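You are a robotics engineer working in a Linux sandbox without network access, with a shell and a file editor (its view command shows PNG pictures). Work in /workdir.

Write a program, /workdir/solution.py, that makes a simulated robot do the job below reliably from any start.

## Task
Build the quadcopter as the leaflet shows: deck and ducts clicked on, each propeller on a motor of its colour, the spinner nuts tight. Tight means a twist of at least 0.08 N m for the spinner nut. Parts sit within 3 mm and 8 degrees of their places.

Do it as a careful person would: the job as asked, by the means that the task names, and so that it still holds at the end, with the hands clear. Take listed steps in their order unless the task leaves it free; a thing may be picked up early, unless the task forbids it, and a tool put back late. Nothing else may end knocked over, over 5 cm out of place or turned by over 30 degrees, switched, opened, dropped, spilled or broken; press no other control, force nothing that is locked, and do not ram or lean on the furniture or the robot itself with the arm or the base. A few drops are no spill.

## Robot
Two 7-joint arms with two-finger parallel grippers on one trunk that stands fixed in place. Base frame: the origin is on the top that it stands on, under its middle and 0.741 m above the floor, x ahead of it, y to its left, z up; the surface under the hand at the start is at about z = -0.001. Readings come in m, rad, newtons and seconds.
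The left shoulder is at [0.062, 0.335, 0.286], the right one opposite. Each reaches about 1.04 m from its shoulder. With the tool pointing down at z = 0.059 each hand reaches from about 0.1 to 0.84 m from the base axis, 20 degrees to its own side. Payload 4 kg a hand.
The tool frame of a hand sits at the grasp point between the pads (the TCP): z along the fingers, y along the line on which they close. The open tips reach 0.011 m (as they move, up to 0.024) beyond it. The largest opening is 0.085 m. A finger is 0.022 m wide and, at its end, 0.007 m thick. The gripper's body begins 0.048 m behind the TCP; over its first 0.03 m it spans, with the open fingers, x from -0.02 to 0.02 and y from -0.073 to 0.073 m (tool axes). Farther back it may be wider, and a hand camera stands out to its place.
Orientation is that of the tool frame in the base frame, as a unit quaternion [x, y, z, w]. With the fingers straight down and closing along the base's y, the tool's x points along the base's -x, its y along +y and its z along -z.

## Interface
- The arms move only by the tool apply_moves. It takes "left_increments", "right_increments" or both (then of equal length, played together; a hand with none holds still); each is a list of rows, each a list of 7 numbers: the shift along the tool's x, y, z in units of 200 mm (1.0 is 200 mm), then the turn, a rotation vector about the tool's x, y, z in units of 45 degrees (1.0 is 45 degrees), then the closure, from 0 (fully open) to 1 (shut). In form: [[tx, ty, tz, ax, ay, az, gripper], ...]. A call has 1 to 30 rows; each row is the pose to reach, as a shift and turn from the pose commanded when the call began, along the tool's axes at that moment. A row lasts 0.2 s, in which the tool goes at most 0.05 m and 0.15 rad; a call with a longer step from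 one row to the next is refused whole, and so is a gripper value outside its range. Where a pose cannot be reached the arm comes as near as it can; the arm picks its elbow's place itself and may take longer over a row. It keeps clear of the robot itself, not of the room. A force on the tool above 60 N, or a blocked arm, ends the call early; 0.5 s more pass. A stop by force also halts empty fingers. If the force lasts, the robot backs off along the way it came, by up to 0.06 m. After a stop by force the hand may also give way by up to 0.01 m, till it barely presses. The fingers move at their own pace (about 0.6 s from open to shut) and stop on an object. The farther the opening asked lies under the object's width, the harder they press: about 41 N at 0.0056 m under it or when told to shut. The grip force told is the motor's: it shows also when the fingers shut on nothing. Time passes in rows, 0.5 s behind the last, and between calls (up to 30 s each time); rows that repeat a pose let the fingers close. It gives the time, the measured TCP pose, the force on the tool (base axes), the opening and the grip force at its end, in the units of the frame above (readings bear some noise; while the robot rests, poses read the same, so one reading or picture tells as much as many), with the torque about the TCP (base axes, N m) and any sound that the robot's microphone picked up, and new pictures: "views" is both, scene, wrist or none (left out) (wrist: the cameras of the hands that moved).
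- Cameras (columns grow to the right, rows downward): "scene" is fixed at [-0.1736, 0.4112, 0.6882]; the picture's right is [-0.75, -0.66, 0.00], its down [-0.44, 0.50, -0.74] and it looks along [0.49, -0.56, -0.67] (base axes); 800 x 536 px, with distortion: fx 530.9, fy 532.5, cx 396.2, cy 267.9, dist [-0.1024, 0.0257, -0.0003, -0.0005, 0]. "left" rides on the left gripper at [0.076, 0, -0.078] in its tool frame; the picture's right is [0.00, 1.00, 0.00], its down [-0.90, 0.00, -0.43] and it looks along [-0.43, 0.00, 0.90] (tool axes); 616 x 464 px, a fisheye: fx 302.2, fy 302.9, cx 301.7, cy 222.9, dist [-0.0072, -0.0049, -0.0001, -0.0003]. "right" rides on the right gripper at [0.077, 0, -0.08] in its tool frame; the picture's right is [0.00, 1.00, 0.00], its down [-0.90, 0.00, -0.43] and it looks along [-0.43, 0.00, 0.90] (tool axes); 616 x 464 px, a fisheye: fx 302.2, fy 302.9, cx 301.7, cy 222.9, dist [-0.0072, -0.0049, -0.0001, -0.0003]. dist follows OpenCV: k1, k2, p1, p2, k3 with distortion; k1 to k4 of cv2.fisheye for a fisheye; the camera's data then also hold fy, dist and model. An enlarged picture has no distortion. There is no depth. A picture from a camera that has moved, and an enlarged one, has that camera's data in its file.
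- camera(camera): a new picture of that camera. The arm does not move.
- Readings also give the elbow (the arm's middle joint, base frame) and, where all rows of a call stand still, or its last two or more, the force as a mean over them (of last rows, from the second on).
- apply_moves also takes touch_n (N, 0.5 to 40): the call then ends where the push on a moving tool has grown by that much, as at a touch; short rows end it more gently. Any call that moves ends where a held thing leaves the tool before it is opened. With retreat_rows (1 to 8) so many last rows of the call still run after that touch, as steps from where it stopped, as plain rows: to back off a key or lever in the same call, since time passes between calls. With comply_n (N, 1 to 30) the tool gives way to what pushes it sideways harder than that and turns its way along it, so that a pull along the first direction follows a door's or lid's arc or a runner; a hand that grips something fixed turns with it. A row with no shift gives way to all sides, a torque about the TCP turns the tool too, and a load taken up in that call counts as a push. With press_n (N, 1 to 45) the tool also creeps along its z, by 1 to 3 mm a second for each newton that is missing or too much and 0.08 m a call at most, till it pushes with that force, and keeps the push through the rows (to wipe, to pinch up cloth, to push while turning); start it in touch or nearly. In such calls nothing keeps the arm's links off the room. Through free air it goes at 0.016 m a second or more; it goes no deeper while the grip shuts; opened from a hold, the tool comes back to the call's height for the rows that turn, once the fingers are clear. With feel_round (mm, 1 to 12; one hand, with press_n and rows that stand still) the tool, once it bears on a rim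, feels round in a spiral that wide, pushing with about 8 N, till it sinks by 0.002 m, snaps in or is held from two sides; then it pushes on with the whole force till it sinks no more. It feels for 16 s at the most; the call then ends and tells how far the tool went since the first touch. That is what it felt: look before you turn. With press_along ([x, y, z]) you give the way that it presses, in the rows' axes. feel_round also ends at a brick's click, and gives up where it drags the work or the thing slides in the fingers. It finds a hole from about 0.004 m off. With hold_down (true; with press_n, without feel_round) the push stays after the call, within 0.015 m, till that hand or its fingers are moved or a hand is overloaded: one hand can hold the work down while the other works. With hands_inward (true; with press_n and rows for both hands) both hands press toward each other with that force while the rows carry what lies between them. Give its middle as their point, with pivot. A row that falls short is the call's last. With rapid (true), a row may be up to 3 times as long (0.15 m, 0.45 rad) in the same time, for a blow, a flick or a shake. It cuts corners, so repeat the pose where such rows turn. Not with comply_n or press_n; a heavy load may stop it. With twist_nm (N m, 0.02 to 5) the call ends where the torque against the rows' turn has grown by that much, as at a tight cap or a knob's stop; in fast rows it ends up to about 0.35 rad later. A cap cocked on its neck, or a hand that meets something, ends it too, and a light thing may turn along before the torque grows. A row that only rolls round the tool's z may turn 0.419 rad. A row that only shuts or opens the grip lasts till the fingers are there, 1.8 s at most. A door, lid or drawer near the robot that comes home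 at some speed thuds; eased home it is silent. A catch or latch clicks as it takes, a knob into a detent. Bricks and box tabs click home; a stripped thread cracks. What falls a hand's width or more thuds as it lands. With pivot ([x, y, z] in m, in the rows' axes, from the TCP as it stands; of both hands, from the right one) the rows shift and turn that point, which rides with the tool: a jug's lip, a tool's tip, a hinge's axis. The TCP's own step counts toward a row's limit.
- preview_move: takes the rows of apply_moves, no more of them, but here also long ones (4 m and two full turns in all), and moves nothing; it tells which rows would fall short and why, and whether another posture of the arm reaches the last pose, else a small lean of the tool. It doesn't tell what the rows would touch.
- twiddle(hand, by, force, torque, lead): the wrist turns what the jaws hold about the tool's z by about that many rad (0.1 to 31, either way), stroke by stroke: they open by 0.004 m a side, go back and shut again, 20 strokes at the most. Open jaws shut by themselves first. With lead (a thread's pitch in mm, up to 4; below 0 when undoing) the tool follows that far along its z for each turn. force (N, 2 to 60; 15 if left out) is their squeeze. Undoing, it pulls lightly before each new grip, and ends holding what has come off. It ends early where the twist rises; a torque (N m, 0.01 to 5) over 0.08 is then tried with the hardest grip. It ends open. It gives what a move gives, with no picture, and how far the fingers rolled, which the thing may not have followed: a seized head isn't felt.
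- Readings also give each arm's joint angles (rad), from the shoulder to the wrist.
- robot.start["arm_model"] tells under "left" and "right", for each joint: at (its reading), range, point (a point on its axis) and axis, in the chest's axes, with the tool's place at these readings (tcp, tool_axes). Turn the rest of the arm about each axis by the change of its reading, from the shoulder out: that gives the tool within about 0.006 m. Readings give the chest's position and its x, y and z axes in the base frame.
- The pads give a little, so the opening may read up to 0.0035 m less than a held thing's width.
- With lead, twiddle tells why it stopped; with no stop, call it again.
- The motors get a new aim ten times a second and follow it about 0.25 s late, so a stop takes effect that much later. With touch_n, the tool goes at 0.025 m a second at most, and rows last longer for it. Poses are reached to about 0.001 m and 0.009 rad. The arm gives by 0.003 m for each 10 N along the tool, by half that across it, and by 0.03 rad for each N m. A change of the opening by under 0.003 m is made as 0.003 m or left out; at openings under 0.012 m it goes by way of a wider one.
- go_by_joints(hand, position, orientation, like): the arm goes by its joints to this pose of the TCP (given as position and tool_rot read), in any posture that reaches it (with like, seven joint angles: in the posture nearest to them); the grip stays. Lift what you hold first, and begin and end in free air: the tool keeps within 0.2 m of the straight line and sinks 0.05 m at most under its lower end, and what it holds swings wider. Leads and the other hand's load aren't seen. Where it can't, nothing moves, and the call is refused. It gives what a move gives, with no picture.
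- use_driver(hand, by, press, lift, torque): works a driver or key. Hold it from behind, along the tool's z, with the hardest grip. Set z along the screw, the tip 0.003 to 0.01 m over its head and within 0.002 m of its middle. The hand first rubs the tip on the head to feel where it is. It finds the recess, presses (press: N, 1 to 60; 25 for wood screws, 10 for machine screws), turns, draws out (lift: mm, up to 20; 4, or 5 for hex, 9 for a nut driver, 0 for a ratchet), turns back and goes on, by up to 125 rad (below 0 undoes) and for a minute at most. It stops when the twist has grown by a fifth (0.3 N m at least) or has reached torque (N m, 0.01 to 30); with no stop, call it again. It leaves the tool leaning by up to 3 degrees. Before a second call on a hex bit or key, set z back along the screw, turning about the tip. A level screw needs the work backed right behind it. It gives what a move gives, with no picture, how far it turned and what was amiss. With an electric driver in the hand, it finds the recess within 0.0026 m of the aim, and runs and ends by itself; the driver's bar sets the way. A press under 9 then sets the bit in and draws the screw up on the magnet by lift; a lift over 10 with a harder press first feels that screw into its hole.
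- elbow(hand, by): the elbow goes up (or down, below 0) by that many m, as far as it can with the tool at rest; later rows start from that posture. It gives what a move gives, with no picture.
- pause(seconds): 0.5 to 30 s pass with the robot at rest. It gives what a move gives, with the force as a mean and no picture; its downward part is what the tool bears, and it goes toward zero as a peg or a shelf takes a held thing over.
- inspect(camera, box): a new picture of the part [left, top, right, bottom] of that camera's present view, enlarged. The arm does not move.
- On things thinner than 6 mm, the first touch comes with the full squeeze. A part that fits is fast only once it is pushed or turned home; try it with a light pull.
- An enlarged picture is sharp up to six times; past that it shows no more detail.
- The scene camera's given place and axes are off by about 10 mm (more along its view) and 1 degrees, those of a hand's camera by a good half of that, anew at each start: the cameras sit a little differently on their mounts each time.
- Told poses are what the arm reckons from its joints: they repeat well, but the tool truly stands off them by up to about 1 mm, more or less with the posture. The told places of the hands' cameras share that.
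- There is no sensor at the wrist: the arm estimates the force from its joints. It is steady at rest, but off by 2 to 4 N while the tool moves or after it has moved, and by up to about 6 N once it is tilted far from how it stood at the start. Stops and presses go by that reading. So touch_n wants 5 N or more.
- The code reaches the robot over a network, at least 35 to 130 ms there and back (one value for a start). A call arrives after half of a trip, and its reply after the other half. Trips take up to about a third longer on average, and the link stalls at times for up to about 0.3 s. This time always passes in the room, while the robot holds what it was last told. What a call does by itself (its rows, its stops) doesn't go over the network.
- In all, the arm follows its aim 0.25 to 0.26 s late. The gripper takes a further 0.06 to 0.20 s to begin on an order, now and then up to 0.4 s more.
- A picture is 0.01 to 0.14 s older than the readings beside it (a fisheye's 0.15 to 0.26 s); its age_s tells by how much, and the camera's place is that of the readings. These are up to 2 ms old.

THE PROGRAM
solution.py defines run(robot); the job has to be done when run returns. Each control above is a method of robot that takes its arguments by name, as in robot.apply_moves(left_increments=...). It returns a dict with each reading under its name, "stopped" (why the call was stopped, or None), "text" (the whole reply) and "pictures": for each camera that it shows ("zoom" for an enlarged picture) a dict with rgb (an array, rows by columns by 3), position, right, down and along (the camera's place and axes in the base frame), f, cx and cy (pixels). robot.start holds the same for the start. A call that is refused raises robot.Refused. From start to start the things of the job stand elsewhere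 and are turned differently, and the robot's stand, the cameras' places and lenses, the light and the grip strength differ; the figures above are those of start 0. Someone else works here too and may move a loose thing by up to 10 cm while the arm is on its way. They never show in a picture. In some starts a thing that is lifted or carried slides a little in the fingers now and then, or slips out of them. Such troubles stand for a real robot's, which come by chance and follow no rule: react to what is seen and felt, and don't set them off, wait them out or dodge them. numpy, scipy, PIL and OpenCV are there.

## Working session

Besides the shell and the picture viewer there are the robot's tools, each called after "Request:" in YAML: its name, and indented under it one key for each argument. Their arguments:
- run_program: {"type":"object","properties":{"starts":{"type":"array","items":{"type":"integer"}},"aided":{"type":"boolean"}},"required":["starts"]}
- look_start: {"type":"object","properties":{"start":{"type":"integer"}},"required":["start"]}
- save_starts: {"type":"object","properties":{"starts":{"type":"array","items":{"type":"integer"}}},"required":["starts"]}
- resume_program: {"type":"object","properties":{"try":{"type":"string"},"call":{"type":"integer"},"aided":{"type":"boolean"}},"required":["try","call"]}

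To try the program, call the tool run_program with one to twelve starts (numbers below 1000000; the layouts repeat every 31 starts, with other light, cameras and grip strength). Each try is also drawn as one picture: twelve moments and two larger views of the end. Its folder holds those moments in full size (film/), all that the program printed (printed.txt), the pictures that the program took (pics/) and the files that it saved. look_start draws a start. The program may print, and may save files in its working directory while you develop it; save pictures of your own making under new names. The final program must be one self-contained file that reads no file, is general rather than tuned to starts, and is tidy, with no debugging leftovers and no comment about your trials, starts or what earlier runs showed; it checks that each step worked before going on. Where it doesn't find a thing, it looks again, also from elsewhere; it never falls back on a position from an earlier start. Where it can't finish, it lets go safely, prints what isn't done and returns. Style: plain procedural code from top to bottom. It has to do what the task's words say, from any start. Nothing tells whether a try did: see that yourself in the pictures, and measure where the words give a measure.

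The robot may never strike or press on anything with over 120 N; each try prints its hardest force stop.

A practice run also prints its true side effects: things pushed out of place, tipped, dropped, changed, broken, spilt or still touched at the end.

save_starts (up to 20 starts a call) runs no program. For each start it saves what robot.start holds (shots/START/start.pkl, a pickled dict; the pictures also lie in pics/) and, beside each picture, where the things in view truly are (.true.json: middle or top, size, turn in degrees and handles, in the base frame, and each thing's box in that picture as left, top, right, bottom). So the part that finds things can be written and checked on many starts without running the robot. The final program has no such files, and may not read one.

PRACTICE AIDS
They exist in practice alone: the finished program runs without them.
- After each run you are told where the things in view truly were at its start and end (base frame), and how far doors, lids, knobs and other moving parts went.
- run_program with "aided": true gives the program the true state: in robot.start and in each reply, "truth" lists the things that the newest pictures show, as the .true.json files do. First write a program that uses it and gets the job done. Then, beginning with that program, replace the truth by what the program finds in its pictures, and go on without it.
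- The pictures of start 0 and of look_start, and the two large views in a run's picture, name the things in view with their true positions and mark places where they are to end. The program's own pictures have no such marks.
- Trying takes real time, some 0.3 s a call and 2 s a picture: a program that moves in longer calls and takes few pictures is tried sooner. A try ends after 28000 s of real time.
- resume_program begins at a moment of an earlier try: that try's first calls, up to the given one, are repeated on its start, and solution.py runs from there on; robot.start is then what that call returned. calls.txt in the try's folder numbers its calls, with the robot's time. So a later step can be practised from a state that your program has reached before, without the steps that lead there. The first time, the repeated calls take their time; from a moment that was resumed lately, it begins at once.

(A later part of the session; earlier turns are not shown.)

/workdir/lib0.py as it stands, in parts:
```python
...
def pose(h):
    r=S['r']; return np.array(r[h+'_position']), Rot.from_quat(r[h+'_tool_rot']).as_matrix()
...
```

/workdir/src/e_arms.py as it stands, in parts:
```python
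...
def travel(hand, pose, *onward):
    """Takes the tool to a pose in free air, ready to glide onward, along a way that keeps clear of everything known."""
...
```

```bash
cd /workdir && cat > lg.sh <<'EOF'
#!/bin/bash
# usage: lg.sh [run-dir-pattern]
d=$(ls -d /workdir/runs/*$1* | tail -1); echo $d
sed '/^Traceback/,/^$/{/^[A-Z]/!d}' $d/log.txt | grep -v "[<>] travel.*\(True\|call\)\|> plan_\|adopt\|go_by\|let_go\|> sight_load\|building_sites\|^ *\[\|plan_seating\|plan_shift <\|^THING\|> mount\|> relocate\|put_away\|> keep_to\|keep_to_frame True\|[<>] check_seat\|< look_\|< sweep\|< find_lost\|> make_fast\|> tighten" | sed 's/apply_moves //; s/M \[[^]]*\] //; s/; the commanded pose.*//; s/the force on the tool changed by as much as was asked/touch/; s/  */ /g'
EOF
for s in 3 4 1; do bash lg.sh 024_start$s | awk '/ADVANCE \[.nut/{p=1} p' | grep -v "fit \|recognise\|look_\|sweep\|find_lost\|^ARM\|^ROOM"| cut -c1-210 ; done
```

```text
==== ADVANCE ['nut', 'nut', 'nut', 'nut'] call 511
 > pick <nut loose [ 243.35 -228.83 6.57] yaw 121.2 tilt 90.0> <plan right w16.3 o32.3 cost 9.91 hold [-20.18 -0. 21.54] yaw 0.0 tilt 120.0 target [400. 170. -1.39] yaw 1.2 tilt 0.0> [call 511 t 887.3]
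 SWING left delta [-1.29 -0.76 -0.06 0.28 0.04 0.48 1.43] max 1.43 time 8.4 joint err 0.114 pose err [0.77 0.01]
 < pick False (8.2s)
< relocate False (8.2s)
==== ADVANCE ['nut', 'nut', 'nut', 'nut'] call 516
 > pick <nut loose [ 168.75 -245.16 6.54] yaw -108.8 tilt 90.0> <plan left w16.3 o32.3 cost 7.64 hold [-15.14 -0. 26.58] yaw -180.0 tilt 150.0 target [400. 170. -1.39] yaw 161.2 tilt 0.0> [call 551 t 953.9]
 #561 {'touch_n': 7} pos [ 177.1 -220.2 22.2] F [1.6, -0.9, -0.4] open 0.0327 0.1 []
 < pick True (23.1s)
 > set_down left [400. 170. -1.39] yaw 161.2 tilt 0.0 [call 563 t 983.0]
 < sight_load True held [ 0.13 0.04 30.29] yaw 180.0 tilt 150.4 (1.1s)
 #571 {'touch_n': 8} pos [413.8 165.6 32.3] F [0.3, -0.7, 0.1] open 0.0165 48.7 []
 #572 {'touch_n': 7} pos [414. 165.4 26.4] F [0.0, -0.8, 0.0] open 0.0165 49.1 []
 < set_down True (24.2s)
< relocate True (47.3s)
==== ADVANCE ['nut', 'nut', 'nut', 'nut'] call 574
 > pick <nut loose [399.89 170.21 0.03] yaw 161.3 tilt 0.2> <plan left w16.3 o32.3 cost 1.34 hold [ 0. 0. 27.88] yaw -180.0 tilt 180.0 target [-68. 50. 36.] yaw 150.0 tilt 0.0> [call 574 t 1005.7]
 #582 {'touch_n': 7} pos [399.7 171. 26.6] F [-0.4, -1.2, 0.6] open 0.0327 0.0 []
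 < pick True (15.9s)
 > insert left [-68. 50. 39.6] yaw 150.0 tilt 0.0 [call 584 t 1023.2]
 < sight_load True held [ 0.59 0.05 27.82] yaw -180.0 tilt 179.8 (1.0s)
 < sight_load True held [ 0.54 0.07 27.84] yaw -180.0 tilt 179.8 (1.6s)
 #593 {'touch_n': 12} pos [384.4 43.6 67.7] F [-1.2, 1.5, 4.7] open 0.0165 48.8 []
 < sight_load True held [ 0.76 0.05 27.85] yaw -180.0 tilt 179.2 (3.4s)
 < insert True (29.2s)
 #596 twiddle {'hand': 'left', 'by': 14, 'lead': 1.0, 'torque': 0.12} pos [384.3 44.2 66.2] F [0.4, -0.4, 1.1] open 0.0251 0.0 ['fingers rolled: 13.998', 'strokes: 6']
 #597 twiddle {'hand': 'left', 'by': 14, 'lead': 1.0, 'torque': 0.12} pos [385.3 45.1 65.4] F [0.9, 0.3, -0.7] open 0.0251 0.0 ['fingers rolled: 13.998', 'strokes: 6']
 #598 twiddle {'hand': 'left', 'by': 14, 'lead': 1.0, 'torque': 0.12} pos [387. 46. 64.] F [-0.1, 0.0, 0.0] open 0.0251 0.0 STOP ['fingers rolled: 10.175', 'strokes: 6', 'stopped: the twist at the wrist rose to
 < tighten True (281.3s)
 TWIDDLE joints [ 0.73 0.62 0.01 1.87 -0.01 0.65 1.01] -> [ 0.53 0.66 -0.27 1.85 0.26 0.68 0.25]
 SEAT nut 1.1165066750443988 [-0.34 0.11 1.06] yaw -0.0 tilt 0.0
 < make_fast True (291.0s)
< mount True (336.1s)
==== ADVANCE ['nut', 'nut', 'nut'] call 602
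 > pick <nut loose [498.09 45.68 6.5 ] yaw 80.1 tilt 90.0> <plan left w16.3 o32.3 cost 9.61 hold [-20.18 -0. 21.54] yaw 0.0 tilt 120.0 target [415. 170. -1.39] yaw 20.1 tilt 0.0> [call 602 t 1221.6]
 #610 {'touch_n': 7} pos [501.5 67.5 27. ] F [0.0, -0.6, 1.2] open 0.0324 0.1 []
 #611 {} pos [501.9 68.3 28.3] F [0.4, -0.1, 3.3] open 0.0032 0.1 STOP ['stopped in row 1 (left hand): the held thing left the tool
 < pick False (11.6s)
< relocate False (11.6s)
==== ADVANCE ['nut', 'nut', 'nut'] call 613
 > pick <nut loose [ 261.96 -308.24 6.53] yaw -106.8 tilt 90.0> <plan right w16.3 o32.3 cost 10.72 hold [-20.18 -0. 21.54] yaw 0.0 tilt 120.0 target [415. 170. -1.39] yaw 13.2 tilt 0.0> [call 613 t 1245.8]
 < pick False (7.3s)
< relocate False (7.3s)
==== ADVANCE ['nut', 'nut', 'nut'] call 618
< plan_shift None (0.1s)
< plan_shift None (1.6s)
 > pick <nut loose [498.23 45.94 7.11] yaw -123.3 tilt 90.5> <plan left w16.3 o32.3 cost 11.20 hold [-20.18 -0. 21.54] yaw 0.0 tilt 120.0 target [355. 170. -1.39] yaw -123.3 tilt 0.0> [call 654 t 1316.0]
 #662 {'touch_n': 7} pos [502.6 54.6 26.9] F [0.6, -0.4, 1.1] open 0.0324 0.1 []
 < pick True (16.2s)
 > set_down left [355. 170. -1.39] yaw -123.3 tilt 0.0 [call 664 t 1338.5]
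 < sight_load True held [-8.29 0.22 28.2 ] yaw -0.3 tilt 120.4 (1.0s)
 #671 {'touch_n': 8} pos [365.7 186.5 27.2] F [2.1, -2.1, 0.7] open 0.0157 46.2 []
 #672 {'touch_n': 7} pos [366.5 186.4 21.5] F [1.0, -2.3, 1.0] open 0.0157 46.4 []
 < set_down True (32.0s)
< relocate True (48.2s)
==== ADVANCE ['nut', 'nut', 'nut'] call 674
 > pick <nut loose [355.41 169.54 0.12] yaw -123.1 tilt 0.3> <plan right w16.3 o32.3 cost 2.07 hold [ 0. 0. 27.88] yaw -180.0 tilt 180.0 target [68. 50. 36.] yaw 30.0 tilt 0.0> [call 674 t 1365.1]
 SWING left delta [-0.92 0.11 0.39 -0.03 0.44 0.58 -0.34] max 0.92 time 3.1 joint err 0.126 pose err [0.46 0. ]
 #685 {'touch_n': 7} pos [356.4 169.6 26. ] F [-1.4, 0.1, -0.5] open 0.0324 0.1 []
 < pick True (24.2s)
 > insert right [68. 50. 39.6] yaw 30.0 tilt 0.0 [call 687 t 1399.0]
 < sight_load True held [ 0.15 -0.05 27.83] yaw -180.0 tilt 179.3 (0.9s)
 < sight_load True held [ 0.15 -0.05 27.85] yaw -180.0 tilt 179.2 (0.8s)
 #696 {'touch_n': 12} pos [431.1 -81.9 67.4] F [-1.5, -1.5, 4.7] open 0.0157 45.6 []
 < sight_load True held [ 0.22 -0.04 27.88] yaw -179.9 tilt 178.6 (2.7s)
 < insert True (30.2s)
 #699 twiddle {'hand': 'right', 'by': 14, 'lead': 1.0, 'torque': 0.12} pos [430.3 -83.2 66. ] F [-1.7, -0.4, -1.2] open 0.0243 0.1 ['fingers rolled: 13.998', 'strokes: 5']
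 #700 twiddle {'hand': 'right', 'by': 14, 'lead': 1.0, 'torque': 0.12} pos [428.5 -84.1 64.1] F [-1.4, 1.3, 0.4] open 0.0243 0.0 ['fingers rolled: 13.998', 'strokes: 6']
 #701 twiddle {'hand': 'right', 'by': 14, 'lead': 1.0, 'torque': 0.12} pos [427.6 -84.7 62.6] F [-2.4, 0.8, 0.2] open 0.0243 0.0 STOP ['fingers rolled: 9.826', 'strokes: 6', 'stopped: the twist at the wrist ros
 < tighten True (266.1s)
 TWIDDLE joints [ 0.57 0.64 -0.04 1.83 0.06 0.67 1.78] -> [ 0.64 0.65 0.05 1.83 -0.01 0.68 -0.49]
 SEAT nut 1.6417830493720655 [-0.02 -0.33 1.61] yaw 0.0 tilt 0.1
 < make_fast True (271.8s)
< mount True (326.1s)
==== ADVANCE ['nut', 'nut'] call 705
< plan_shift None (0.1s)
< plan_shift None (1.4s)
 > pick <nut loose [506.82 31.75 6.49] yaw 93.7 tilt 90.0> <plan right w16.3 o32.3 cost 11.32 hold [-20.18 -0. 21.54] yaw 0.0 tilt 120.0 target [415. 170. -1.39] yaw 3.7 tilt 0.0> [call 705 t 1589.6]
 < pick False (9.3s)
< relocate False (9.3s)
==== ADVANCE ['nut', 'nut'] call 709
< plan_shift None (0.1s)
< plan_shift None (1.5s)
 > pick <nut loose [ 262.15 -307.71 6.53] yaw -101.8 tilt 90.0> <plan right w16.3 o32.3 cost 11.03 hold [-20.18 -0. 21.54] yaw 0.0 tilt 120.0 target [400. 170. -1.39] yaw 18.2 tilt 0.0> [call 736 t 1649.1]
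 < pick False (7.2s)
< relocate False (7.2s)
==== ADVANCE ['nut', 'nut'] call 741
 SWING right delta [ 0.06 0.27 0.05 0.4 0.01 -0.66 3.12] max 3.12 time 12.4 joint err 0.105 pose err [0.74 0. ]
 SWING left delta [ 1.51 -0.22 0.02 0.24 -0. 0.11 -1.17] max 1.51 time 4.3 joint err 0.114 pose err [0.63 0. ]
< plan_shift None (0.1s)
< plan_shift None (1.3s)
> make_room [{'kind': 'nut', 'pose': array([[ 0. , 0.77, 0.63, 695.67],
 > slide_leaflet [call 798 t 1761.8]
 SWING left delta [-1.47 0.11 0.03 -0.18 0. -0.07 -0.05] max 1.47 time 4.4 joint err 0.162 pose err [0.43 0. ]
 #806 {'touch_n': 8} pos [ 667.4 -200.7 137.9] F [-2.2, 0.2, 1.0] open 0.0 39.8 []
 < slide_leaflet True (26.7s)
< make_room True (26.7s)
==== ADVANCE ['nut', 'nut'] call 809
< plan_shift None (0.1s)
 > pick <nut loose [ 695.67 -280.75 6.52] yaw -50.7 tilt 90.0> <plan right w16.3 o32.3 cost 2.32 hold [-19.51 -0. 2.51] yaw 0.0 tilt 80.0 target [418.77 180.01 6.76] yaw -110.7 tilt 90.0> [call 862 t 1897.9]
 #871 {'touch_n': 7} pos [ 696.9 -282.6 26. ] F [-1.3, 0.4, -0.3] open 0.0324 0.0 []
 < pick True (19.0s)
 > set_down right [418.77 180.01 6.76] yaw -110.7 tilt 90.0 [call 873 t 1930.8]
 < sight_load True held [ 5.89 -0.08 18.81] yaw 0.1 tilt 79.7 (0.8s)
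 #879 {'touch_n': 8} pos [417.7 177.5 32.3] F [-2.3, 0.8, 0.5] open 0.0165 48.9 []
 #880 {'touch_n': 7} pos [417.7 177.9 26.5] F [-2.9, 2.1, 0.3] open 0.0165 49.0 []
 < set_down True (20.8s)
< relocate True (39.8s)
==== ADVANCE ['nut', 'nut'] call 882
 > pick <nut loose [418.41 180.13 6.93] yaw -122.9 tilt 89.7> <plan left w16.3 o32.3 cost 9.35 hold [-20.18 -0. 21.54] yaw 0.0 tilt 120.0 target [355. 170. -1.39] yaw -122.9 tilt 0.0> [call 882 t 1949.4]
 SWING right delta [-0.76 -1.19 -0.01 0.35 -0.04 0.32 -0.21] max 1.19 time 5.5 joint err 0.121 pose err [0.85 0. ]
 #890 {'touch_n': 7} pos [408.3 160.4 26.5] F [-0.1, -0.2, 0.1] open 0.0321 0.1 []
 < pick True (13.9s)
 > set_down left [355. 170. -1.39] yaw -122.9 tilt 0.0 [call 892 t 1969.9]
 < travel False (6.0s)
 < set_down False (6.0s)
Traceback (most recent call last):
KeyError: 'opening'
TIME 1975.6 calls 894 real 2181
==== ADVANCE ['nut', 'nut', 'nut', 'nut'] call 528
 > pick <nut loose [ 293.89 -382.99 2.14] yaw 139.9 tilt 90.0> <plan left w16.3 o32.3 cost 8.18 hold [-15.14 -0. 26.58] yaw -180.0 tilt 150.0 target [ 400. -145. -4.94] yaw 49.9 tilt 0.0> [call 528 t 890.9]
 SWING right delta [ 0.56 -0.48 0.03 -1.1 -0.04 1.24 -0.35] max 1.24 time 7.2 joint err 0.171 pose err [0.31 0.01]
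 #538 {'touch_n': 7} pos [ 275.7 -362. 18.8] F [3.1, 0.1, -0.6] open 0.032 0.1 []
 < pick True (18.2s)
 > set_down left [ 400. -145. -4.94] yaw 49.9 tilt 0.0 [call 540 t 919.0]
 SWING left delta [-0.82 -0.46 -0.01 0.01 0.18 1.01 -0.07] max 1.01 time 2.9 joint err 0.270 pose err 
 SWING left delta [-1.65 -0.92 -0.01 0.02 0.35 2.02 -0.13] max 2.02 time 2.9 joint err 1.281 pose err 
 < travel False (5.7s)
 < set_down False (5.7s)
< relocate False (24.5s)
==== ADVANCE ['nut', 'nut', 'nut', 'nut'] call 543
 SWING right delta [-1.01 -0.3 -0.06 0.37 -0.08 0.03 0.46] max 1.01 time 3.0 joint err 0.104 pose err [0.3 0. ]
< plan_shift None (0.1s)
 > pick <nut loose [ 308.56 -687.45 2.14] yaw -67.9 tilt 90.0> <plan right w18.73473430653209 o34.73473430653209 cost 2.34 hold [-20.21 -0. 9.5 ] yaw -90.0 tilt 90.0 target [ 409.99 -141.16 3.21] yaw -159.0 til
 #605 {'touch_n': 7} pos [ 310.3 -695.8 22.5] F [-0.8, 0.7, 0.7] open 0.0348 0.1 []
 < pick True (21.7s)
 > set_down right [ 409.99 -141.16 3.21] yaw -159.0 tilt 90.0 [call 607 t 1052.8]
 < sight_load True held [ 3.56 1.5 23.46] yaw -0.3 tilt 77.8 (1.8s)
 #613 {'touch_n': 8} pos [ 409.9 -138.8 32.2] F [-1.1, -0.8, 1.7] open 0.016 33.2 []
 #614 {'touch_n': 7} pos [ 410.3 -138.6 26.5] F [-0.8, -1.4, 1.1] open 0.016 33.2 []
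 < set_down True (25.4s)
< relocate True (47.2s)
==== ADVANCE ['nut', 'nut', 'nut', 'nut'] call 616
 SWING right delta [-1.23 0.04 0.03 -0.26 -0.01 0.35 1.19] max 1.23 time 4.2 joint err 0.119 pose err 
 SWING right delta [ 0.85 -0.55 -0. 0.76 0. -0.22 -0. ] max 0.85 time 4.2 joint err 0.106 pose err [0.75 0.01]
 > pick <nut loose [ 409.83 -140.79 2.83] yaw 160.2 tilt 89.9> <plan left w16.3 o32.3 cost 9.69 hold [-20.18 -0. 21.54] yaw 0.0 tilt 120.0 target [ 460. -115. -4.94] yaw 10.2 tilt 0.0> [call 669 t 1150.5]
 #679 {'touch_n': 7} pos [ 398.5 -146.8 24.1] F [-0.8, 0.3, 1.3] open 0.0325 0.1 []
 < pick True (19.5s)
 > set_down left [ 460. -115. -4.94] yaw 10.2 tilt 0.0 [call 681 t 1180.7]
 < travel False (1.8s)
 < set_down False (1.8s)
Traceback (most recent call last):
KeyError: 'opening'
TIME 1183.8 calls 683 real 1180
==== ADVANCE ['nut', 'nut', 'nut', 'nut'] call 583
< plan_shift None (0.1s)
 > pick <nut loose [ 76.88 -453.23 -2.15] yaw -34.2 tilt 90.0> <plan right w23.2 o39.2 cost 9.57 hold [-17.29 8.42 17.92] yaw -149.3 tilt 122.8 target [320.34 10.37 -2.44] yaw 64.2 tilt 90.0> [call 583 t 1067.7
 SWING left delta [-0.82 -0.42 -0.06 0.2 -0.06 0.26 0.58] max 0.82 time 2.8 joint err 0.199 pose err [0.79 0. ]
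 SWING right delta [-0.13 0.01 -0.1 0.31 -0.69 -0.65 0. ] max 0.69 time 2.7 joint err 0.104 pose err [0.6 0.01]
 #596 {'touch_n': 7} pos [ 94.6 -453.1 15.6] F [2.9, 0.6, -0.7] open 0.0389 0.0 []
 < pick True (24.7s)
 > set_down right [320.34 10.37 -2.44] yaw 64.2 tilt 90.0 [call 598 t 1103.0]
 < sight_load False (1.2s)
 #608 {'touch_n': 8} pos [320.9 30.8 22. ] F [0.4, 2.6, -2.3] open 0.0152 17.2 []
 #609 {'touch_n': 7} pos [320.4 30.6 15.8] F [-0.7, 0.3, -1.5] open 0.0152 18.0 []
 < set_down True (42.0s)
< relocate True (66.7s)
==== ADVANCE ['nut', 'nut', 'nut', 'nut'] call 611
 > pick <nut loose [320.16 10.83 -1.74] yaw -111.8 tilt 90.2> <plan right w16.3 o32.3 cost 8.39 hold [-20.18 -0. 21.54] yaw 0.0 tilt 120.0 target [325. 20. -10.59] yaw -21.8 tilt 0.0> [call 611 t 1135.5]
 #619 {'touch_n': 7} pos [317.5 40.1 17.6] F [-0.1, 0.5, -1.4] open 0.0326 0.0 []
 < pick True (17.0s)
 > set_down right [325. 20. -10.59] yaw -21.8 tilt 0.0 [call 621 t 1159.6]
 < travel False (2.0s)
 < set_down False (2.0s)
Traceback (most recent call last):
KeyError: 'opening'
TIME 1162.6 calls 623 real 1264
```

```bash
cd /workdir && grep -h "REFUSED\|go_by.*STOP" runs/024_start*/log.txt | cut -c1-400; grep -c "travel False" runs/024_start*/log.txt; for s in 0 3 4 1; do grep -B3 "travel False" runs/024_start$s/log.txt | cut -c1-260; done
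```

```text
      #187 go_by_joints  pos [354.6  95.  129.8] F [-0.2, -1.0, -0.1] M [0.09, -0.09, 0.08] open 0.0249 0.0 STOP ['heard: thud', 'stopped (left hand): the held thing left the tool; the commanded pose is now the measured one']
      REFUSED go_by_joints it found no way there; nothing moved
      #397 go_by_joints  pos [298.8  93.9 177.8] F [0.4, 1.5, -0.2] M [-0.38, -0.05, 0.41] open 0.0 37.8 STOP ['heard: thud', 'stopped (right hand): the held thing left the tool; the commanded pose is now the measured one']
      REFUSED go_by_joints it found no way there; nothing moved
      REFUSED go_by_joints it found no way there; nothing moved
      #542 go_by_joints  pos [ 487.  -199.7  226.1] F [5.9, 0.3, 1.0] M [0.07, 0.3, 0.13] open 0.0041 0.0 STOP ['stopped (left hand): the held thing left the tool; the commanded pose is now the measured one']
      REFUSED go_by_joints it found no way there; nothing moved
runs/024_start0/log.txt:2
runs/024_start1/log.txt:3
runs/024_start3/log.txt:1
runs/024_start4/log.txt:2
    > travel left [ 280.37 -143.45  108.75] yaw -93.5 tilt 179.9 [ 280.32 -143.5    65.75] yaw -93.5 tilt 179.9 [ 280.37 -143.45  108.75] yaw -93.5 tilt 179.9 [ 280.32 -143.5    85.75] yaw -93.5 tilt 179.9 [call 185 t 352.4]
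      #187 go_by_joints  pos [354.6  95.  129.8] F [-0.2, -1.0, -0.1] M [0.09, -0.09, 0.08] open 0.0249 0.0 STOP ['heard: thud', 'stopped (left hand): the held thing left the tool; the commanded pose is now the measured one']
      SWING left delta [ 0.52  0.31  0.03 -0.51 -0.02  0.2   1.07] max 1.07 time 1.3 joint err 1.025 pose err [250.62   1.46]
    < travel False  (2.4s)
--
  > set_down right [430.     5.    -1.39] yaw -17.8 tilt 0.0 [call 562 t 971.5]
    > travel right [410.77  11.19  56.43] yaw -17.8 tilt 120.0 [410.77  11.19  22.43] yaw -17.8 tilt 120.0 [373.67  23.13  42.93] yaw -17.8 tilt 120.0 [410.77  11.19  42.43] yaw -17.8 tilt 120.0 [call 562 t 971.5]
      REFUSED go_by_joints it found no way there; nothing moved
    < travel False  (5.4s)
  > set_down left [355.   170.    -1.39] yaw -122.9 tilt 0.0 [call 892 t 1969.9]
    > travel left [365.65 186.46  56.15] yaw -122.9 tilt 120.0 [365.65 186.46  22.15] yaw -122.9 tilt 120.0 [386.81 219.19  42.65] yaw -122.9 tilt 120.0 [365.65 186.46  42.15] yaw -122.9 tilt 120.0 [call 892 t 1969.9]
      REFUSED go_by_joints it found no way there; nothing moved
    < travel False  (6.0s)
      #542 go_by_joints  pos [ 487.  -199.7  226.1] F [5.9, 0.3, 1.0] M [0.07, 0.3, 0.13] open 0.0041 0.0 STOP ['stopped (left hand): the held thing left the tool; the commanded pose is now the measured one']
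      SWING left delta [-0.82 -0.46 -0.01  0.01  0.18  1.01 -0.07] max 1.01 time 2.9 joint err 0.270 pose err 
      SWING left delta [-1.65 -0.92 -0.01  0.02  0.35  2.02 -0.13] max 2.02 time 2.9 joint err 1.281 pose err 
    < travel False  (5.7s)
--
  > set_down left [ 460.   -115.     -4.94] yaw 10.2 tilt 0.0 [call 681 t 1180.7]
    > travel left [ 439.44 -118.69   53.45] yaw 10.2 tilt 120.0 [ 439.44 -118.69   19.45] yaw 10.2 tilt 120.0 [ 401.08 -125.58   39.95] yaw 10.2 tilt 120.0 [ 439.44 -118.69   39.45] yaw 10.2 tilt 120.0 [call 681 t 1180.7]
      REFUSED go_by_joints it found no way there; nothing moved
    < travel False  (1.8s)
  > sweep 1.7999999999999998 False [call 343 t 593.1]
    > look_at [   3.61 -381.49  -10.59] 310 1.7999999999999998 [call 343 t 593.1]
      > travel left [-130.99 -223.66  219.79] yaw -49.5 tilt 138.0 [call 343 t 593.1]
      < travel False  (4.6s)
--
    > travel right [405.8  -93.83  95.92] yaw -55.5 tilt 179.3 [405.87 -94.6   33.92] yaw -55.5 tilt 179.3 [405.82 -94.06  76.92] yaw -55.5 tilt 179.3 [405.87 -94.6   53.92] yaw -55.5 tilt 179.3 [call 396 t 687.7]
      #397 go_by_joints  pos [298.8  93.9 177.8] F [0.4, 1.5, -0.2] M [-0.38, -0.05, 0.41] open 0.0 37.8 STOP ['heard: thud', 'stopped (right hand): the held thing left the tool; the commanded pose is now the measured one']
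      SWING right delta [-0.81 -0.47  0.02 -0.06 -0.01  0.54 -1.69] max 1.69 time 3.5 joint err 0.947 pose err 
    < travel False  (3.5s)
--
  > set_down right [325.    20.   -10.59] yaw -21.8 tilt 0.0 [call 621 t 1159.6]
    > travel right [306.49  27.41  47.49] yaw -21.8 tilt 120.0 [306.49  27.41  13.49] yaw -21.8 tilt 120.0 [270.31  41.9   33.99] yaw -21.8 tilt 120.0 [306.49  27.41  33.49] yaw -21.8 tilt 120.0 [call 621 t 1159.6]
      REFUSED go_by_joints it found no way there; nothing moved
    < travel False  (2.0s)
```

```bash
cd /workdir && tail -5 runs/024_start1/calls.txt | cut -c1-400; tail -4 runs/024_start4/calls.txt | cut -c1-400; ls runs/024_start1 | grep -v "^f[0-9]"; bash lg.sh 024_start1 | awk '/ADVANCE \[.nut/{exit} /ADVANCE/{p=1} p' | grep -v "fit .* ok \|sweep\|find_lost\|^ARM\|^ROOM\|sight_load True\|< pick True\|'touch_n': 7.*\[\]\|SWING\|< insert True\|make_fast True\|> insert"| cut -c1-180
```

```text
619 1155.4 s apply_moves
620 1156.4 s apply_moves
621 1159.6 s apply_moves
622 1160.8 s go_by_joints
623 1162.6 s apply_moves
680 1177.4 s apply_moves
681 1180.7 s apply_moves
682 1181.8 s go_by_joints
683 1183.8 s apply_moves
calls.txt
film
film.png
log.txt
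map.png
map_end.png
pics
printed.txt
solution.py
survey.pkl
world.pkl
==== ADVANCE ['camera', 'board'] call 95
 > pick <camera loose [ 171.04 -357.82 -10.31] yaw 23.1 tilt 0.0> <plan left w27.5 o43.5 cost 4.24 hold [ 2.99 -5.7 36.77] yaw 0.0 tilt 170.0 target [ 0. -51.3 12.3] yaw 0.0 tilt 0
 #115 {'touch_n': 12} pos [ 253.8 -164.8 38.6] F [1.7, 2.3, 3.8] open 0.0266 47.1 []
 SEAT camera 0.225977071486927 [ 0.19 -0.13 -0.01] yaw -1.0 tilt 1.0
< mount True (46.6s)
==== ADVANCE ['board'] call 121
 > pick <board loose [ 220.97 -451.97 -10.39] yaw 143.0 tilt 0.1> <plan left w21.6 o37.6 cost 6.77 hold [ 0. -10.65 31.81] yaw 90.0 tilt 150.0 target [430. 5. -10.59] yaw -127.0 ti
 > set_down left [430. 5. -10.59] yaw -127.0 tilt 0.0 [call 131 t 258.2]
 #137 {'touch_n': 8} pos [422.3 11.2 27. ] F [1.2, 3.5, 1.0] open 0.0218 47.1 []
 < set_down True (17.0s)
< relocate True (32.8s)
==== ADVANCE ['board'] call 140
 > pick <board loose [429.51 4.74 -10.89] yaw -126.9 tilt 0.3> <plan left w21.6 o37.6 cost 1.50 hold [ 0. -0. 29.49] yaw 90.0 tilt 180.0 target [ 0. 4. 16.2] yaw 0.0 tilt 0.0> [cal
 #159 {'touch_n': 12} pos [ 315.1 -174.2 35.2] F [1.6, 2.8, 1.9] open 0.0218 46.6 []
 SEAT board 0.6024875950840793 [0.33 0.5 0.01] yaw 0.1 tilt 1.3
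< mount True (33.8s)
==== ADVANCE ['deck'] call 165
 > pick <deck loose [ 137.79 -189.72 -10.58] yaw 122.8 tilt 0.1> <plan left w37.2 o53.2 cost 2.89 hold [ 0. -0. 27.] yaw -90.0 tilt 180.0 target [ 0. 4. 38.1] yaw 180.0 tilt 0.0> [
 #184 {'touch_n': 12} pos [ 314.3 -174.4 55.9] F [1.4, 1.2, 4.6] open 0.0366 47.1 []
 SEAT deck 1.4675216494395031 [-0. -0.19 1.45] yaw -0.1 tilt 0.2
 > press_home deck [ 0. 4. 38.1] yaw 180.0 tilt 0.0 [call 190 t 341.8]
 #195 {'touch_n': 7} pos [ 314.6 -174.2 61.7] F [0.9, 1.6, -0.1] open 0.0129 0.3 STOP ["stopped in row 4 (left hand): touch
 #196 {'press_n': 18} pos [ 314.8 -174.6 61.5] F [-2.3, 8.1, 17.9] open 0.0129 0.4 []
 #197 {'press_n': 27} pos [ 314.9 -174.7 61.4] F [-3.6, 10.1, 27.3] open 0.0129 0.8 []
 #198 {'press_n': 36} pos [ 314.6 -174.5 60.4] F [-5.4, 15.2, 37.4] open 0.0137 2.8 ['heard: snap']
 < press_home left (20.2s)
 SEAT deck 0.3218902667108775 [0.15 0.14 0.25] yaw -0.0 tilt 0.0
< mount True (62.9s)
==== ADVANCE ['battery'] call 203
 > pick <battery loose [ 435.43 -468.78 -10.31] yaw 160.8 tilt 0.0> <plan right w30 o46 cost 2.96 hold [ 0. -0. 38.54] yaw -90.0 tilt 180.0 target [ 0. 4. 43.1] yaw 180.0 tilt 0.0>
 #224 {'touch_n': 12} pos [ 315.8 -173.9 73.4] F [-1.6, 0.1, 3.5] open 0.03 46.8 []
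 SEAT battery 0.8608977860271391 [0.38 0.77 0.04] yaw -0.9 tilt 1.4
< mount True (45.0s)
==== ADVANCE ['duct', 'duct', 'duct', 'duct'] call 230
> clear_away <nut loose [ 275.51 -280.25 -2.14] yaw -43.4 tilt 90.0> [call 230 t 402.5]
 > pick <nut loose [ 275.51 -280.25 -2.14] yaw -43.4 tilt 90.0> <plan right w16.3 o32.3 cost 7.70 hold [-20.18 -0. 21.54] yaw 0.0 tilt 120.0 target [430. 50. -10.59] yaw 76.6 tilt 
 < pick False (12.8s)
 < relocate False (12.8s)
< clear_away False (15.2s)
 > pick <duct loose [323.31 24.36 -10.6 ] yaw 4.8 tilt 0.2> <plan right w4 o20 cost 0.95 hold [ 28.64 -28.64 30.65] yaw 45.0 tilt 180.0 target [68. 50. 12.] yaw 180.0 tilt 0.0> [ca
 #262 {'touch_n': 12} pos [ 381.1 -225. 33.8] F [-0.1, -0.1, 5.1] open 0.0048 43.8 []
 SEAT duct 0.7184942121534491 [-0.2 0.05 0.69] yaw -0.1 tilt 0.2
 > press_home duct [68. 50. 12.] yaw 180.0 tilt 0.0 [call 268 t 462.2]
 #274 {'touch_n': 7} pos [ 347.9 -248.3 30.4] F [0.2, 1.5, -0.8] open 0.0359 0.4 STOP ["stopped in row 6 (right hand): touch
 #275 {'press_n': 18} pos [ 348.6 -248. 30.7] F [-1.4, 0.3, 19.7] open 0.0337 3.2 []
 #276 {'press_n': 27} pos [ 348.8 -247.9 30.5] F [-2.3, -0.1, 27.1] open 0.034 5.1 []
 #277 {'press_n': 36} pos [ 348.8 -248.1 29.2] F [-2.2, -1.0, 36.5] open 0.0344 6.8 ['heard: snap']
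 #278 {} pos [ 347.7 -247.5 29.8] F [-0.7, 0.7, 2.1] open 0.0329 0.3 STOP ['stopped in row 3 (right hand): the held thing left the tool
 < press_home right (19.7s)
 SEAT duct 0.3399135932528423 [-0.31 -0.12 0.04] yaw -0.1 tilt 0.3
< mount True (65.1s)
==== ADVANCE ['duct', 'duct', 'duct'] call 282
> clear_away <nut loose [ 276.47 -279.87 -2.12] yaw -131.0 tilt 90.0> [call 282 t 482.6]
 < plan_shift None (0.1s)
 > pick <nut loose [ 276.47 -279.87 -2.12] yaw -131.0 tilt 90.0> <plan left w16.3 o32.3 cost 0.99 hold [-20.28 -0. 6. ] yaw 0.0 tilt 90.0 target [317.14 27.26 -2.44] yaw -42.8 tilt
 fit 112 nut e0.35 c0.50 NO [ 273.43 -267.03 -2.74] yaw -56.2 tilt 90.0 moved [-0.24 -0.33 0.01]
 < pick False (10.0s)
 < relocate False (10.0s)
< clear_away False (14.0s)
 > pick <duct loose [515.2 101.52 -10.49] yaw 34.1 tilt 0.1> <plan left w4 o20 cost 0.74 hold [28.64 28.64 30.65] yaw -45.0 tilt 180.0 target [ 68. -50. 12.] yaw 180.0 tilt 0.0> [c
 #309 {'touch_n': 12} pos [ 225.2 -196.1 34.1] F [2.6, 2.7, 3.1] open 0.0048 43.4 []
 SEAT duct 2.0964231910830198 [-0.53 -0.24 2.02] yaw 0.2 tilt 1.9
 > press_home duct [ 68. -50. 12.] yaw 180.0 tilt 0.0 [call 315 t 539.9]
 #321 {'touch_n': 7} pos [ 247.7 -230.3 31.5] F [1.3, 2.2, 2.2] open 0.0359 0.0 STOP ["stopped in row 5 (left hand): touch
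 #322 {'press_n': 18} pos [ 249.9 -231.3 31.1] F [2.1, 7.3, 18.7] open 0.0337 2.8 []
 #323 {'press_n': 27} pos [ 250.2 -231.5 30.5] F [0.9, 10.6, 26.7] open 0.0344 6.2 []
 #324 {'press_n': 36} pos [ 250.5 -231.5 29.4] F [0.4, 14.9, 36.6] open 0.0355 11.3 []
 #325 {'press_n': 45} pos [ 252.2 -235.2 29. ] F [1.9, 11.7, 43.1] open 0.0377 15.1 ['heard: snap']
 #326 {} pos [ 250.4 -234.6 30.6] F [0.0, 2.0, 3.0] open 0.0355 0.0 STOP ['stopped in row 3 (left hand): the held thing left the tool
 < press_home left (28.4s)
 SEAT duct 1.0672699400075902 [-0.36 -0.13 1. ] yaw -0.5 tilt 0.6
< mount True (74.5s)
==== ADVANCE ['duct', 'duct'] call 330
 > look_round <nut lost [ 276.47 -279.87 -2.12] yaw -131.0 tilt 90.0> [call 330 t 563.1]
 > look_at [ 284.32 -287.14 -10.59] 230 0.400000000000003 [call 330 t 563.1]
 fit 126 nut e0.41 c1.00 NO [ 457.29 -305.96 -2.74] yaw -101.5 tilt 90.0 moved [0.17 0.33 0.01]
 recognise left nut [ 450.06 -310.75 -2.75] False 0.3s
 > look_at [ 284.32 -287.14 -10.59] 310 -2.2 [call 334 t 573.0]
 > look_at [ 284.32 -287.14 -10.59] 150 -0.20000000000000018 [call 338 t 584.2]
 fit 127 nut e0.52 c1.00 NO [ 279.63 -276.39 -10.9 ] yaw 10.3 tilt 0.0 moved [ 0.77 1.02 -0. ]
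 recognise left nut [ 279.76 -270.31 -2.75] False 0.4s
 > look_at [ 3.61 -381.49 -10.59] 310 1.7999999999999998 [call 343 t 593.1]
 < travel False (4.6s)
 > look_at [ 405.09 -446.21 -10.59] 310 1.7999999999999998 [call 352 t 622.1]
 fit 128 nut e0.57 c0.83 NO [ 290.21 -273.02 -2.13] yaw 5.7 tilt 90.0 moved [-0.05 0.72 -0.01]
 recognise right nut [ 280.81 -273.59 -2.13] False 0.4s
 > look_at [ 441.91 -228.33 -10.59] 310 1.7999999999999998 [call 360 t 637.1]
 > look_at [ 36.64 -164.14 -10.59] 310 1.7999999999999998 [call 363 t 641.3]
 > look_at [ 71.01 53.16 -10.59] 310 1.7999999999999998 [call 366 t 646.0]
 fit 129 nut e0.47 c0.71 NO [254.48 264.99 -2.13] yaw 163.3 tilt 90.0 moved [-0.22 0.98 -0.01]
 recognise right nut [264.2 267.62 -2.13] False 0.3s
 > look_at [476.33 -11.01 -10.59] 310 1.7999999999999998 [call 370 t 650.7]
 fit 130 nut e0.32 c1.00 NO [536.49 -1.88 -2.12] yaw -100.3 tilt 90.0 moved [ 3.15 -0.79 0. ]
 recognise right nut [539.49 -6.75 -2.13] False 0.4s
 > look_at [510.75 206.28 -10.59] 310 1.7999999999999998 [call 374 t 655.8]
 fit 131 nut e0.47 c0.67 NO [329.1 227.52 -10.27] yaw -0.0 tilt 0.0 moved [0.68 3.75 0.01]
 recognise right nut [332.01 231.21 -2.13] False 0.4s
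 fit 132 nut e0.40 c0.77 NO [337.79 283.26 -10.28] yaw 20.6 tilt 0.0 moved [-0.62 -0.55 -0. ]
 recognise right nut [338.45 282.03 -2.13] False 0.4s
 fit 133 nut e0.37 c1.00 NO [557.35 -11.26 -2.13] yaw -19.2 tilt 90.0 moved [-0.21 -0.4 0. ]
 recognise right nut [544.82 -4.49 -2.13] False 0.4s
 > look_at [104.82 270.57 -10.59] 310 1.7999999999999998 [call 380 t 660.3]
 fit 134 nut e0.55 c1.00 NO [250.6 254.03 -10.27] yaw 10.3 tilt 0.0 moved [ 0.98 -0.18 0.01]
 recognise right nut [254.07 252.99 -2.13] False 0.3s
 fit 135 nut e0.44 c1.00 NO [268.91 320.82 -2.12] yaw -82.5 tilt 90.0 moved [1.53 0.09 0.01]
 recognise right nut [262.96 307.75 -2.13] False 0.3s
 fit 136 nut e0.42 c0.60 NO [347.61 367.87 -2.12] yaw 6.1 tilt 90.0 moved [ 1.17 -2.08 0. ]
 recognise right nut [357.14 373.55 -2.13] False 0.4s
 > pick <duct loose [175.87 176.24 -10.23] yaw 44.2 tilt 0.1> <plan right w4 o20 cost 1.39 hold [-28.64 28.64 30.65] yaw 45.0 tilt 180.0 target [-68. 50. 12.] yaw 0.0 tilt 0.0> [ca
 < travel False (3.5s)
 < insert False (3.5s)
< mount False (17.9s)
==== ADVANCE ['duct', 'duct'] call 398
 > look_round <duct lost [316.31 57.32 147.59] yaw -20.2 tilt 0.5> [call 398 t 692.4]
 > look_at [316.21 57.3 -10.59] 230 -0.5999999999999988 [call 398 t 692.4]
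 recognise right duct [295.37 71.07 3.22] True 0.3s
 fit 140 nut e0.55 c1.00 NO [337.64 273.41 -10.28] yaw 10.3 tilt 0.0 moved [-0.24 0.12 -0. ]
 recognise right nut [334.97 282.31 -2.13] False 0.4s
 fit 141 nut e0.45 c1.00 NO [237.75 262.24 -10.28] yaw 0.0 tilt 0.0 moved [ 0.02 0.02 -0. ]
 recognise right nut [244.86 268.72 -2.13] False 0.3s
 recognise right nut [264.46 306.67 -2.13] True 0.3s
 > look_round <nut loose [253.14 316.32 -2.12] yaw 172.3 tilt 90.0> [call 405 t 695.0]
 > look_at [263.74 314.81 -10.59] 130 [call 405 t 695.0]
 > pick <duct loose [298.97 70.51 -10.23] yaw 76.3 tilt 0.1> <plan right w4 o20 cost 0.87 hold [28.64 28.64 30.65] yaw -45.0 tilt 180.0 target [-68. -50. 12.] yaw 90.0 tilt 0.0> [c
 #423 {'touch_n': 12} pos [309.5 -75.1 33.7] F [0.5, 0.8, 3.6] open 0.0048 43.5 []
 SEAT duct 0.971268195278819 [-0.69 0.18 0.66] yaw 0.6 tilt 0.2
 > press_home duct [-68. -50. 12.] yaw 90.0 tilt 0.0 [call 429 t 736.9]
 #435 {'touch_n': 7} pos [276.7 -98.1 30.6] F [0.4, 0.3, 0.7] open 0.0359 0.1 STOP ["stopped in row 6 (right hand): touch
 #436 {'press_n': 18} pos [277.2 -97.8 30.2] F [-1.8, -0.2, 18.3] open 0.0363 2.5 []
 #437 {'press_n': 27} pos [277.2 -98.2 29.5] F [-2.6, -3.0, 26.9] open 0.034 5.6 ['heard: snap']
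 #438 {} pos [276.1 -98.1 29.7] F [1.4, 0.9, 0.2] open 0.0359 0.1 STOP ['stopped in row 3 (right hand): the held thing left the tool
 < press_home right (20.6s)
 SEAT duct 1.155164114400431 [-0.67 -0.5 -0.79] yaw 0.6 tilt 0.3
< mount True (82.4s)
==== ADVANCE ['duct'] call 442
 > pick <duct loose [149.52 -6.28 -10.59] yaw 52.4 tilt 0.1> <plan left w4 o20 cost 1.46 hold [ 28.64 -28.64 30.65] yaw -135.0 tilt 180.0 target [-68. 50. 12.] yaw 90.0 tilt 0.0> [
 #462 {'touch_n': 12} pos [ 396.6 -153. 33.9] F [2.6, 1.6, 2.0] open 0.0048 44.4 []
 SEAT duct 0.8011406789673134 [-0.15 -0.16 0.77] yaw 0.3 tilt 0.1
 > press_home duct [-68. 50. 12.] yaw 90.0 tilt 0.0 [call 468 t 812.1]
 #475 {'press_n': 18} pos [ 373.6 -119.8 30. ] F [-1.3, 6.9, 17.9] open 0.0366 3.1 []
 #476 {'press_n': 27} pos [ 373.9 -120.7 30.1] F [-2.0, 10.0, 27.5] open 0.0344 6.3 []
 #477 {'press_n': 36} pos [ 373.5 -120.9 28.9] F [-4.3, 12.9, 34.9] open 0.0348 8.0 ['heard: snap']
 #479 {} pos [ 372.2 -115.3 36.9] F [1.6, 2.0, -0.6] open 0.0359 0.1 STOP ['stopped in row 4 (left hand): the held thing left the tool
 < press_home left (25.6s)
 SEAT duct 0.6014973350969616 [ 0.42 0.26 -0.34] yaw 0.8 tilt 0.3
< mount True (95.4s)
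==== ADVANCE ['orange', 'green', 'orange', 'green'] call 482
 > pick <orange loose [ 383.46 -381.42 5.81] yaw 80.6 tilt 0.0> <plan right w14 o30 cost 3.44 hold [ 0. 0. 26.03] yaw 180.0 tilt 180.0 target [68. 50. 27.6] yaw 90.0 tilt 0.0> [cal
 #501 {'touch_n': 12} pos [ 349.8 -249.8 45.6] F [2.2, 1.9, 0.6] open 0.0141 46.6 []
 SEAT orange 0.7157630250175343 [0.65 0.3 0.02] yaw -0.0 tilt 1.3
< mount True (71.5s)
==== ADVANCE ['green', 'orange', 'green'] call 507
 > pick <green loose [ 341.85 -374.49 5.83] yaw 80.6 tilt 0.0> <plan right w14 o30 cost 2.97 hold [ 0. 0. 26.03] yaw 180.0 tilt 180.0 target [-68. 50. 27.6] yaw 90.0 tilt 0.0> [cal
 #526 {'touch_n': 12} pos [ 373.7 -116. 41.9] F [1.2, 3.2, 1.7] open 0.0137 46.2 []
 SEAT green 0.4017856867227413 [-0.15 0.37 0.01] yaw 0.1 tilt 0.5
< mount True (71.9s)
==== ADVANCE ['orange', 'green'] call 532
 > pick <orange loose [ 259.17 -359.56 5.83] yaw 80.8 tilt 0.0> <plan left w14 o30 cost 3.41 hold [-3.71 0. 27.65] yaw 180.0 tilt 170.0 target [-68. -50. 27.6] yaw -90.0 tilt 0.0> 
 #552 {'touch_n': 12} pos [278.9 -99.3 45.1] F [0.2, -0.2, 2.9] open 0.0141 46.7 []
 SEAT orange 0.2514424317995501 [-0.2 0.15 -0. ] yaw -0.3 tilt 0.4
< mount True (78.2s)
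==== ADVANCE ['green'] call 558
 > pick <green loose [ 300.25 -367.54 5.82] yaw 80.5 tilt 0.0> <plan left w14 o30 cost 3.14 hold [-3.71 0. 27.65] yaw 180.0 tilt 170.0 target [ 68. -50. 27.6] yaw -90.0 tilt 0.0> [
 #577 {'touch_n': 12} pos [ 253.8 -233.5 47.4] F [1.5, 1.0, 0.4] open 0.0141 46.8 []
 SEAT green 0.858174795248962 [0.43 0.74 0.01] yaw -0.2 tilt 1.0
< mount True (73.1s)
```

```bash
cd /workdir && for s in 3 4 1; do bash lg.sh 024_start$s | grep -A4 "> pick <nut" | grep "fit\|pick" | cut -c1-150; done
```

```text
 > pick <nut loose [ 243.35 -228.83 6.57] yaw 121.2 tilt 90.0> <plan right w16.3 o32.3 cost 9.91 hold [-20.18 -0. 21.54] yaw 0.0 tilt 120.0 target [40
 fit 196 nut e0.00 c0.00 NO [ 233.85 -228.91 6.53] yaw -94.7 tilt 90.0 moved [ 0.5 0.28 -0. ]
 < pick False (8.2s)
 > pick <nut loose [ 168.75 -245.16 6.54] yaw -108.8 tilt 90.0> <plan left w16.3 o32.3 cost 7.64 hold [-15.14 -0. 26.58] yaw -180.0 tilt 150.0 target 
 fit 211 nut e0.85 c1.00 ok [ 168.62 -245.17 7.03] yaw -108.9 tilt 90.0 moved [-0.12 -0.02 0.03]
 fit 212 nut e0.79 c1.00 ok [ 168.98 -245.02 7.08] yaw 70.6 tilt 90.0 moved [0.36 0.16 0.09]
 < pick True (23.1s)
 > pick <nut loose [399.89 170.21 0.03] yaw 161.3 tilt 0.2> <plan left w16.3 o32.3 cost 1.34 hold [ 0. 0. 27.88] yaw -180.0 tilt 180.0 target [-68. 50
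 fit 214 nut e0.81 c1.00 ok [399.17 170.47 -1.09] yaw 161.3 tilt 0.0 moved [-0.73 0.26 0.06]
 fit 215 nut e0.83 c1.00 ok [399.55 170.77 -1.11] yaw 161.3 tilt 0.0 moved [0.39 0.3 0.04]
 < pick True (15.9s)
 > pick <nut loose [498.09 45.68 6.5 ] yaw 80.1 tilt 90.0> <plan left w16.3 o32.3 cost 9.61 hold [-20.18 -0. 21.54] yaw 0.0 tilt 120.0 target [415. 17
 fit 224 nut e0.77 c1.00 ok [497.69 45.68 6.9 ] yaw -99.3 tilt 90.0 moved [-0.4 0.01 -0.09]
 fit 225 nut e0.80 c1.00 ok [497.87 46.15 6.94] yaw -99.2 tilt 90.0 moved [ 0.18 0.47 -0.06]
 > pick <nut loose [ 261.96 -308.24 6.53] yaw -106.8 tilt 90.0> <plan right w16.3 o32.3 cost 10.72 hold [-20.18 -0. 21.54] yaw 0.0 tilt 120.0 target [
 fit 226 nut e0.41 c1.00 NO [ 263.29 -309.97 6.6 ] yaw 74.3 tilt 90.0 moved [ 1.33 -1.73 0.07]
 < pick False (7.3s)
 > pick <nut loose [498.23 45.94 7.11] yaw -123.3 tilt 90.5> <plan left w16.3 o32.3 cost 11.20 hold [-20.18 -0. 21.54] yaw 0.0 tilt 120.0 target [355.
 fit 242 nut e0.80 c1.00 ok [506.42 32.07 6.97] yaw 98.4 tilt 90.0 moved [ 0.72 -1.78 -0.03]
 fit 243 nut e0.73 c1.00 ok [506.22 32.55 6.92] yaw -81.9 tilt 90.0 moved [-0.2 0.48 -0.08]
 < pick True (16.2s)
 > pick <nut loose [355.41 169.54 0.12] yaw -123.1 tilt 0.3> <plan right w16.3 o32.3 cost 2.07 hold [ 0. 0. 27.88] yaw -180.0 tilt 180.0 target [68. 5
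 fit 245 nut e0.67 c1.00 ok [355.72 169.4 -1.6 ] yaw -123.1 tilt 0.0 moved [ 0.3 -0.15 0.02]
 fit 246 nut e0.71 c1.00 ok [356.4 169.73 -1.6 ] yaw -123.1 tilt 0.0 moved [0.68 0.33 0.03]
 > pick <nut loose [506.82 31.75 6.49] yaw 93.7 tilt 90.0> <plan right w16.3 o32.3 cost 11.32 hold [-20.18 -0. 21.54] yaw 0.0 tilt 120.0 target [415. 
 fit 255 nut e0.00 c0.00 NO [508.09 22.4 6.53] yaw 104.5 tilt 90.0 moved [-0.04 -0.03 -0. ]
 < pick False (9.3s)
 > pick <nut loose [ 262.15 -307.71 6.53] yaw -101.8 tilt 90.0> <plan right w16.3 o32.3 cost 11.03 hold [-20.18 -0. 21.54] yaw 0.0 tilt 120.0 target [
 fit 262 nut e0.43 c1.00 ok [ 263.49 -309.33 6.53] yaw -39.8 tilt 90.0 moved [ 1.34 -1.62 0. ]
 fit 263 nut e0.40 c1.00 NO [ 263.83 -311.94 6.56] yaw -87.8 tilt 90.0 moved [ 0.34 -0.2 0.03]
 < pick False (7.2s)
 > pick <nut loose [ 695.67 -280.75 6.52] yaw -50.7 tilt 90.0> <plan right w16.3 o32.3 cost 2.32 hold [-19.51 -0. 2.51] yaw 0.0 tilt 80.0 target [418.
 fit 309 nut e0.83 c1.00 ok [ 696.18 -280.88 6.61] yaw 129.6 tilt 90.0 moved [ 0.51 -0.13 0.08]
 fit 310 nut e0.85 c1.00 ok [ 695.74 -280.62 6.66] yaw 129.5 tilt 90.0 moved [-0.44 0.25 0.14]
 < pick True (19.0s)
 > pick <nut loose [418.41 180.13 6.93] yaw -122.9 tilt 89.7> <plan left w16.3 o32.3 cost 9.35 hold [-20.18 -0. 21.54] yaw 0.0 tilt 120.0 target [355.
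 fit 312 nut e0.82 c1.00 ok [416.24 180.57 7.07] yaw 69.4 tilt 90.0 moved [0.23 0.44 0.07]
 fit 313 nut e0.83 c1.00 ok [415.56 180.23 7. ] yaw 69.4 tilt 90.0 moved [-0.68 -0.34 -0. ]
 > pick <nut loose [ 477.47 -482.32 2.18] yaw -180.0 tilt 90.0> <plan right w16.3 o32.3 cost 9.77 hold [-20.18 -0. 21.54] yaw 0.0 tilt 120.0 target [ 
 fit 107 nut e0.23 c0.60 NO [ 487.81 -495.34 2.17] yaw -32.4 tilt 90.0 moved [ 1. -0.73 0.02]
 < pick False (7.3s)
 > pick <nut loose [ 293.89 -382.99 2.14] yaw 139.9 tilt 90.0> <plan left w16.3 o32.3 cost 8.18 hold [-15.14 -0. 26.58] yaw -180.0 tilt 150.0 target [
 fit 205 nut e0.81 c1.00 ok [ 292.79 -382.38 4.22] yaw -50.3 tilt 90.0 moved [-1.1 0.61 -0.05]
 fit 206 nut e0.82 c1.00 ok [ 292.97 -382.5 4.2 ] yaw -50.0 tilt 90.0 moved [ 0.18 -0.12 -0.06]
 > pick <nut loose [ 308.56 -687.45 2.14] yaw -67.9 tilt 90.0> <plan right w18.73473430653209 o34.73473430653209 cost 2.34 hold [-20.21 -0. 9.5 ] yaw 
 fit 217 nut e0.83 c1.00 ok [ 307.2 -687.26 2.17] yaw -68.6 tilt 90.0 moved [-0.16 0.18 0.02]
 fit 218 nut e0.81 c1.00 ok [ 306.74 -687.14 2.25] yaw -68.5 tilt 90.0 moved [-0.46 0.12 0.09]
 < pick True (21.7s)
 > pick <nut loose [ 409.83 -140.79 2.83] yaw 160.2 tilt 89.9> <plan left w16.3 o32.3 cost 9.69 hold [-20.18 -0. 21.54] yaw 0.0 tilt 120.0 target [ 46
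 fit 236 nut e0.81 c1.00 ok [ 416.1 -134.45 4.19] yaw -144.3 tilt 90.0 moved [ 0.34 0.39 -0.08]
 fit 237 nut e0.80 c1.00 ok [ 416.44 -134.41 4.11] yaw -145.3 tilt 90.0 moved [ 0.33 0.04 -0.16]
 < pick True (19.5s)
 > pick <nut loose [ 275.51 -280.25 -2.14] yaw -43.4 tilt 90.0> <plan right w16.3 o32.3 cost 7.70 hold [-20.18 -0. 21.54] yaw 0.0 tilt 120.0 target [4
 fit 97 nut e0.80 c1.00 ok [ 276.12 -279.88 -2.11] yaw 137.6 tilt 90.0 moved [0.62 0.37 0.02]
 fit 98 nut e0.81 c1.00 ok [ 276.35 -279.99 -2.11] yaw 137.2 tilt 90.0 moved [ 0.23 -0.1 0.01]
 < pick False (12.8s)
 > pick <nut loose [ 276.47 -279.87 -2.12] yaw -131.0 tilt 90.0> <plan left w16.3 o32.3 cost 0.99 hold [-20.28 -0. 6. ] yaw 0.0 tilt 90.0 target [317.
 fit 112 nut e0.35 c0.50 NO [ 273.43 -267.03 -2.74] yaw -56.2 tilt 90.0 moved [-0.24 -0.33 0.01]
 < pick False (10.0s)
 > pick <nut loose [ 76.88 -453.23 -2.15] yaw -34.2 tilt 90.0> <plan right w23.2 o39.2 cost 9.57 hold [-17.29 8.42 17.92] yaw -149.3 tilt 122.8 target
 fit 209 nut e0.73 c1.00 ok [ 74.65 -452.44 -2.05] yaw 153.5 tilt 90.0 moved [ 0.17 -0.41 0.07]
 fit 210 nut e0.68 c1.00 ok [ 74.96 -452.58 -1.99] yaw -26.4 tilt 90.0 moved [ 0.32 -0.15 0.13]
 > pick <nut loose [320.16 10.83 -1.74] yaw -111.8 tilt 90.2> <plan right w16.3 o32.3 cost 8.39 hold [-20.18 -0. 21.54] yaw 0.0 tilt 120.0 target [325
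 fit 212 nut e0.76 c1.00 ok [325.54 19.59 -2.13] yaw 113.3 tilt 90.0 moved [ 1.27 0.05 -0. ]
 fit 213 nut e0.78 c1.00 ok [325.13 19.6 -2.24] yaw -70.3 tilt 90.0 moved [-0.42 0.02 -0.11]
 < pick True (17.0s)
```

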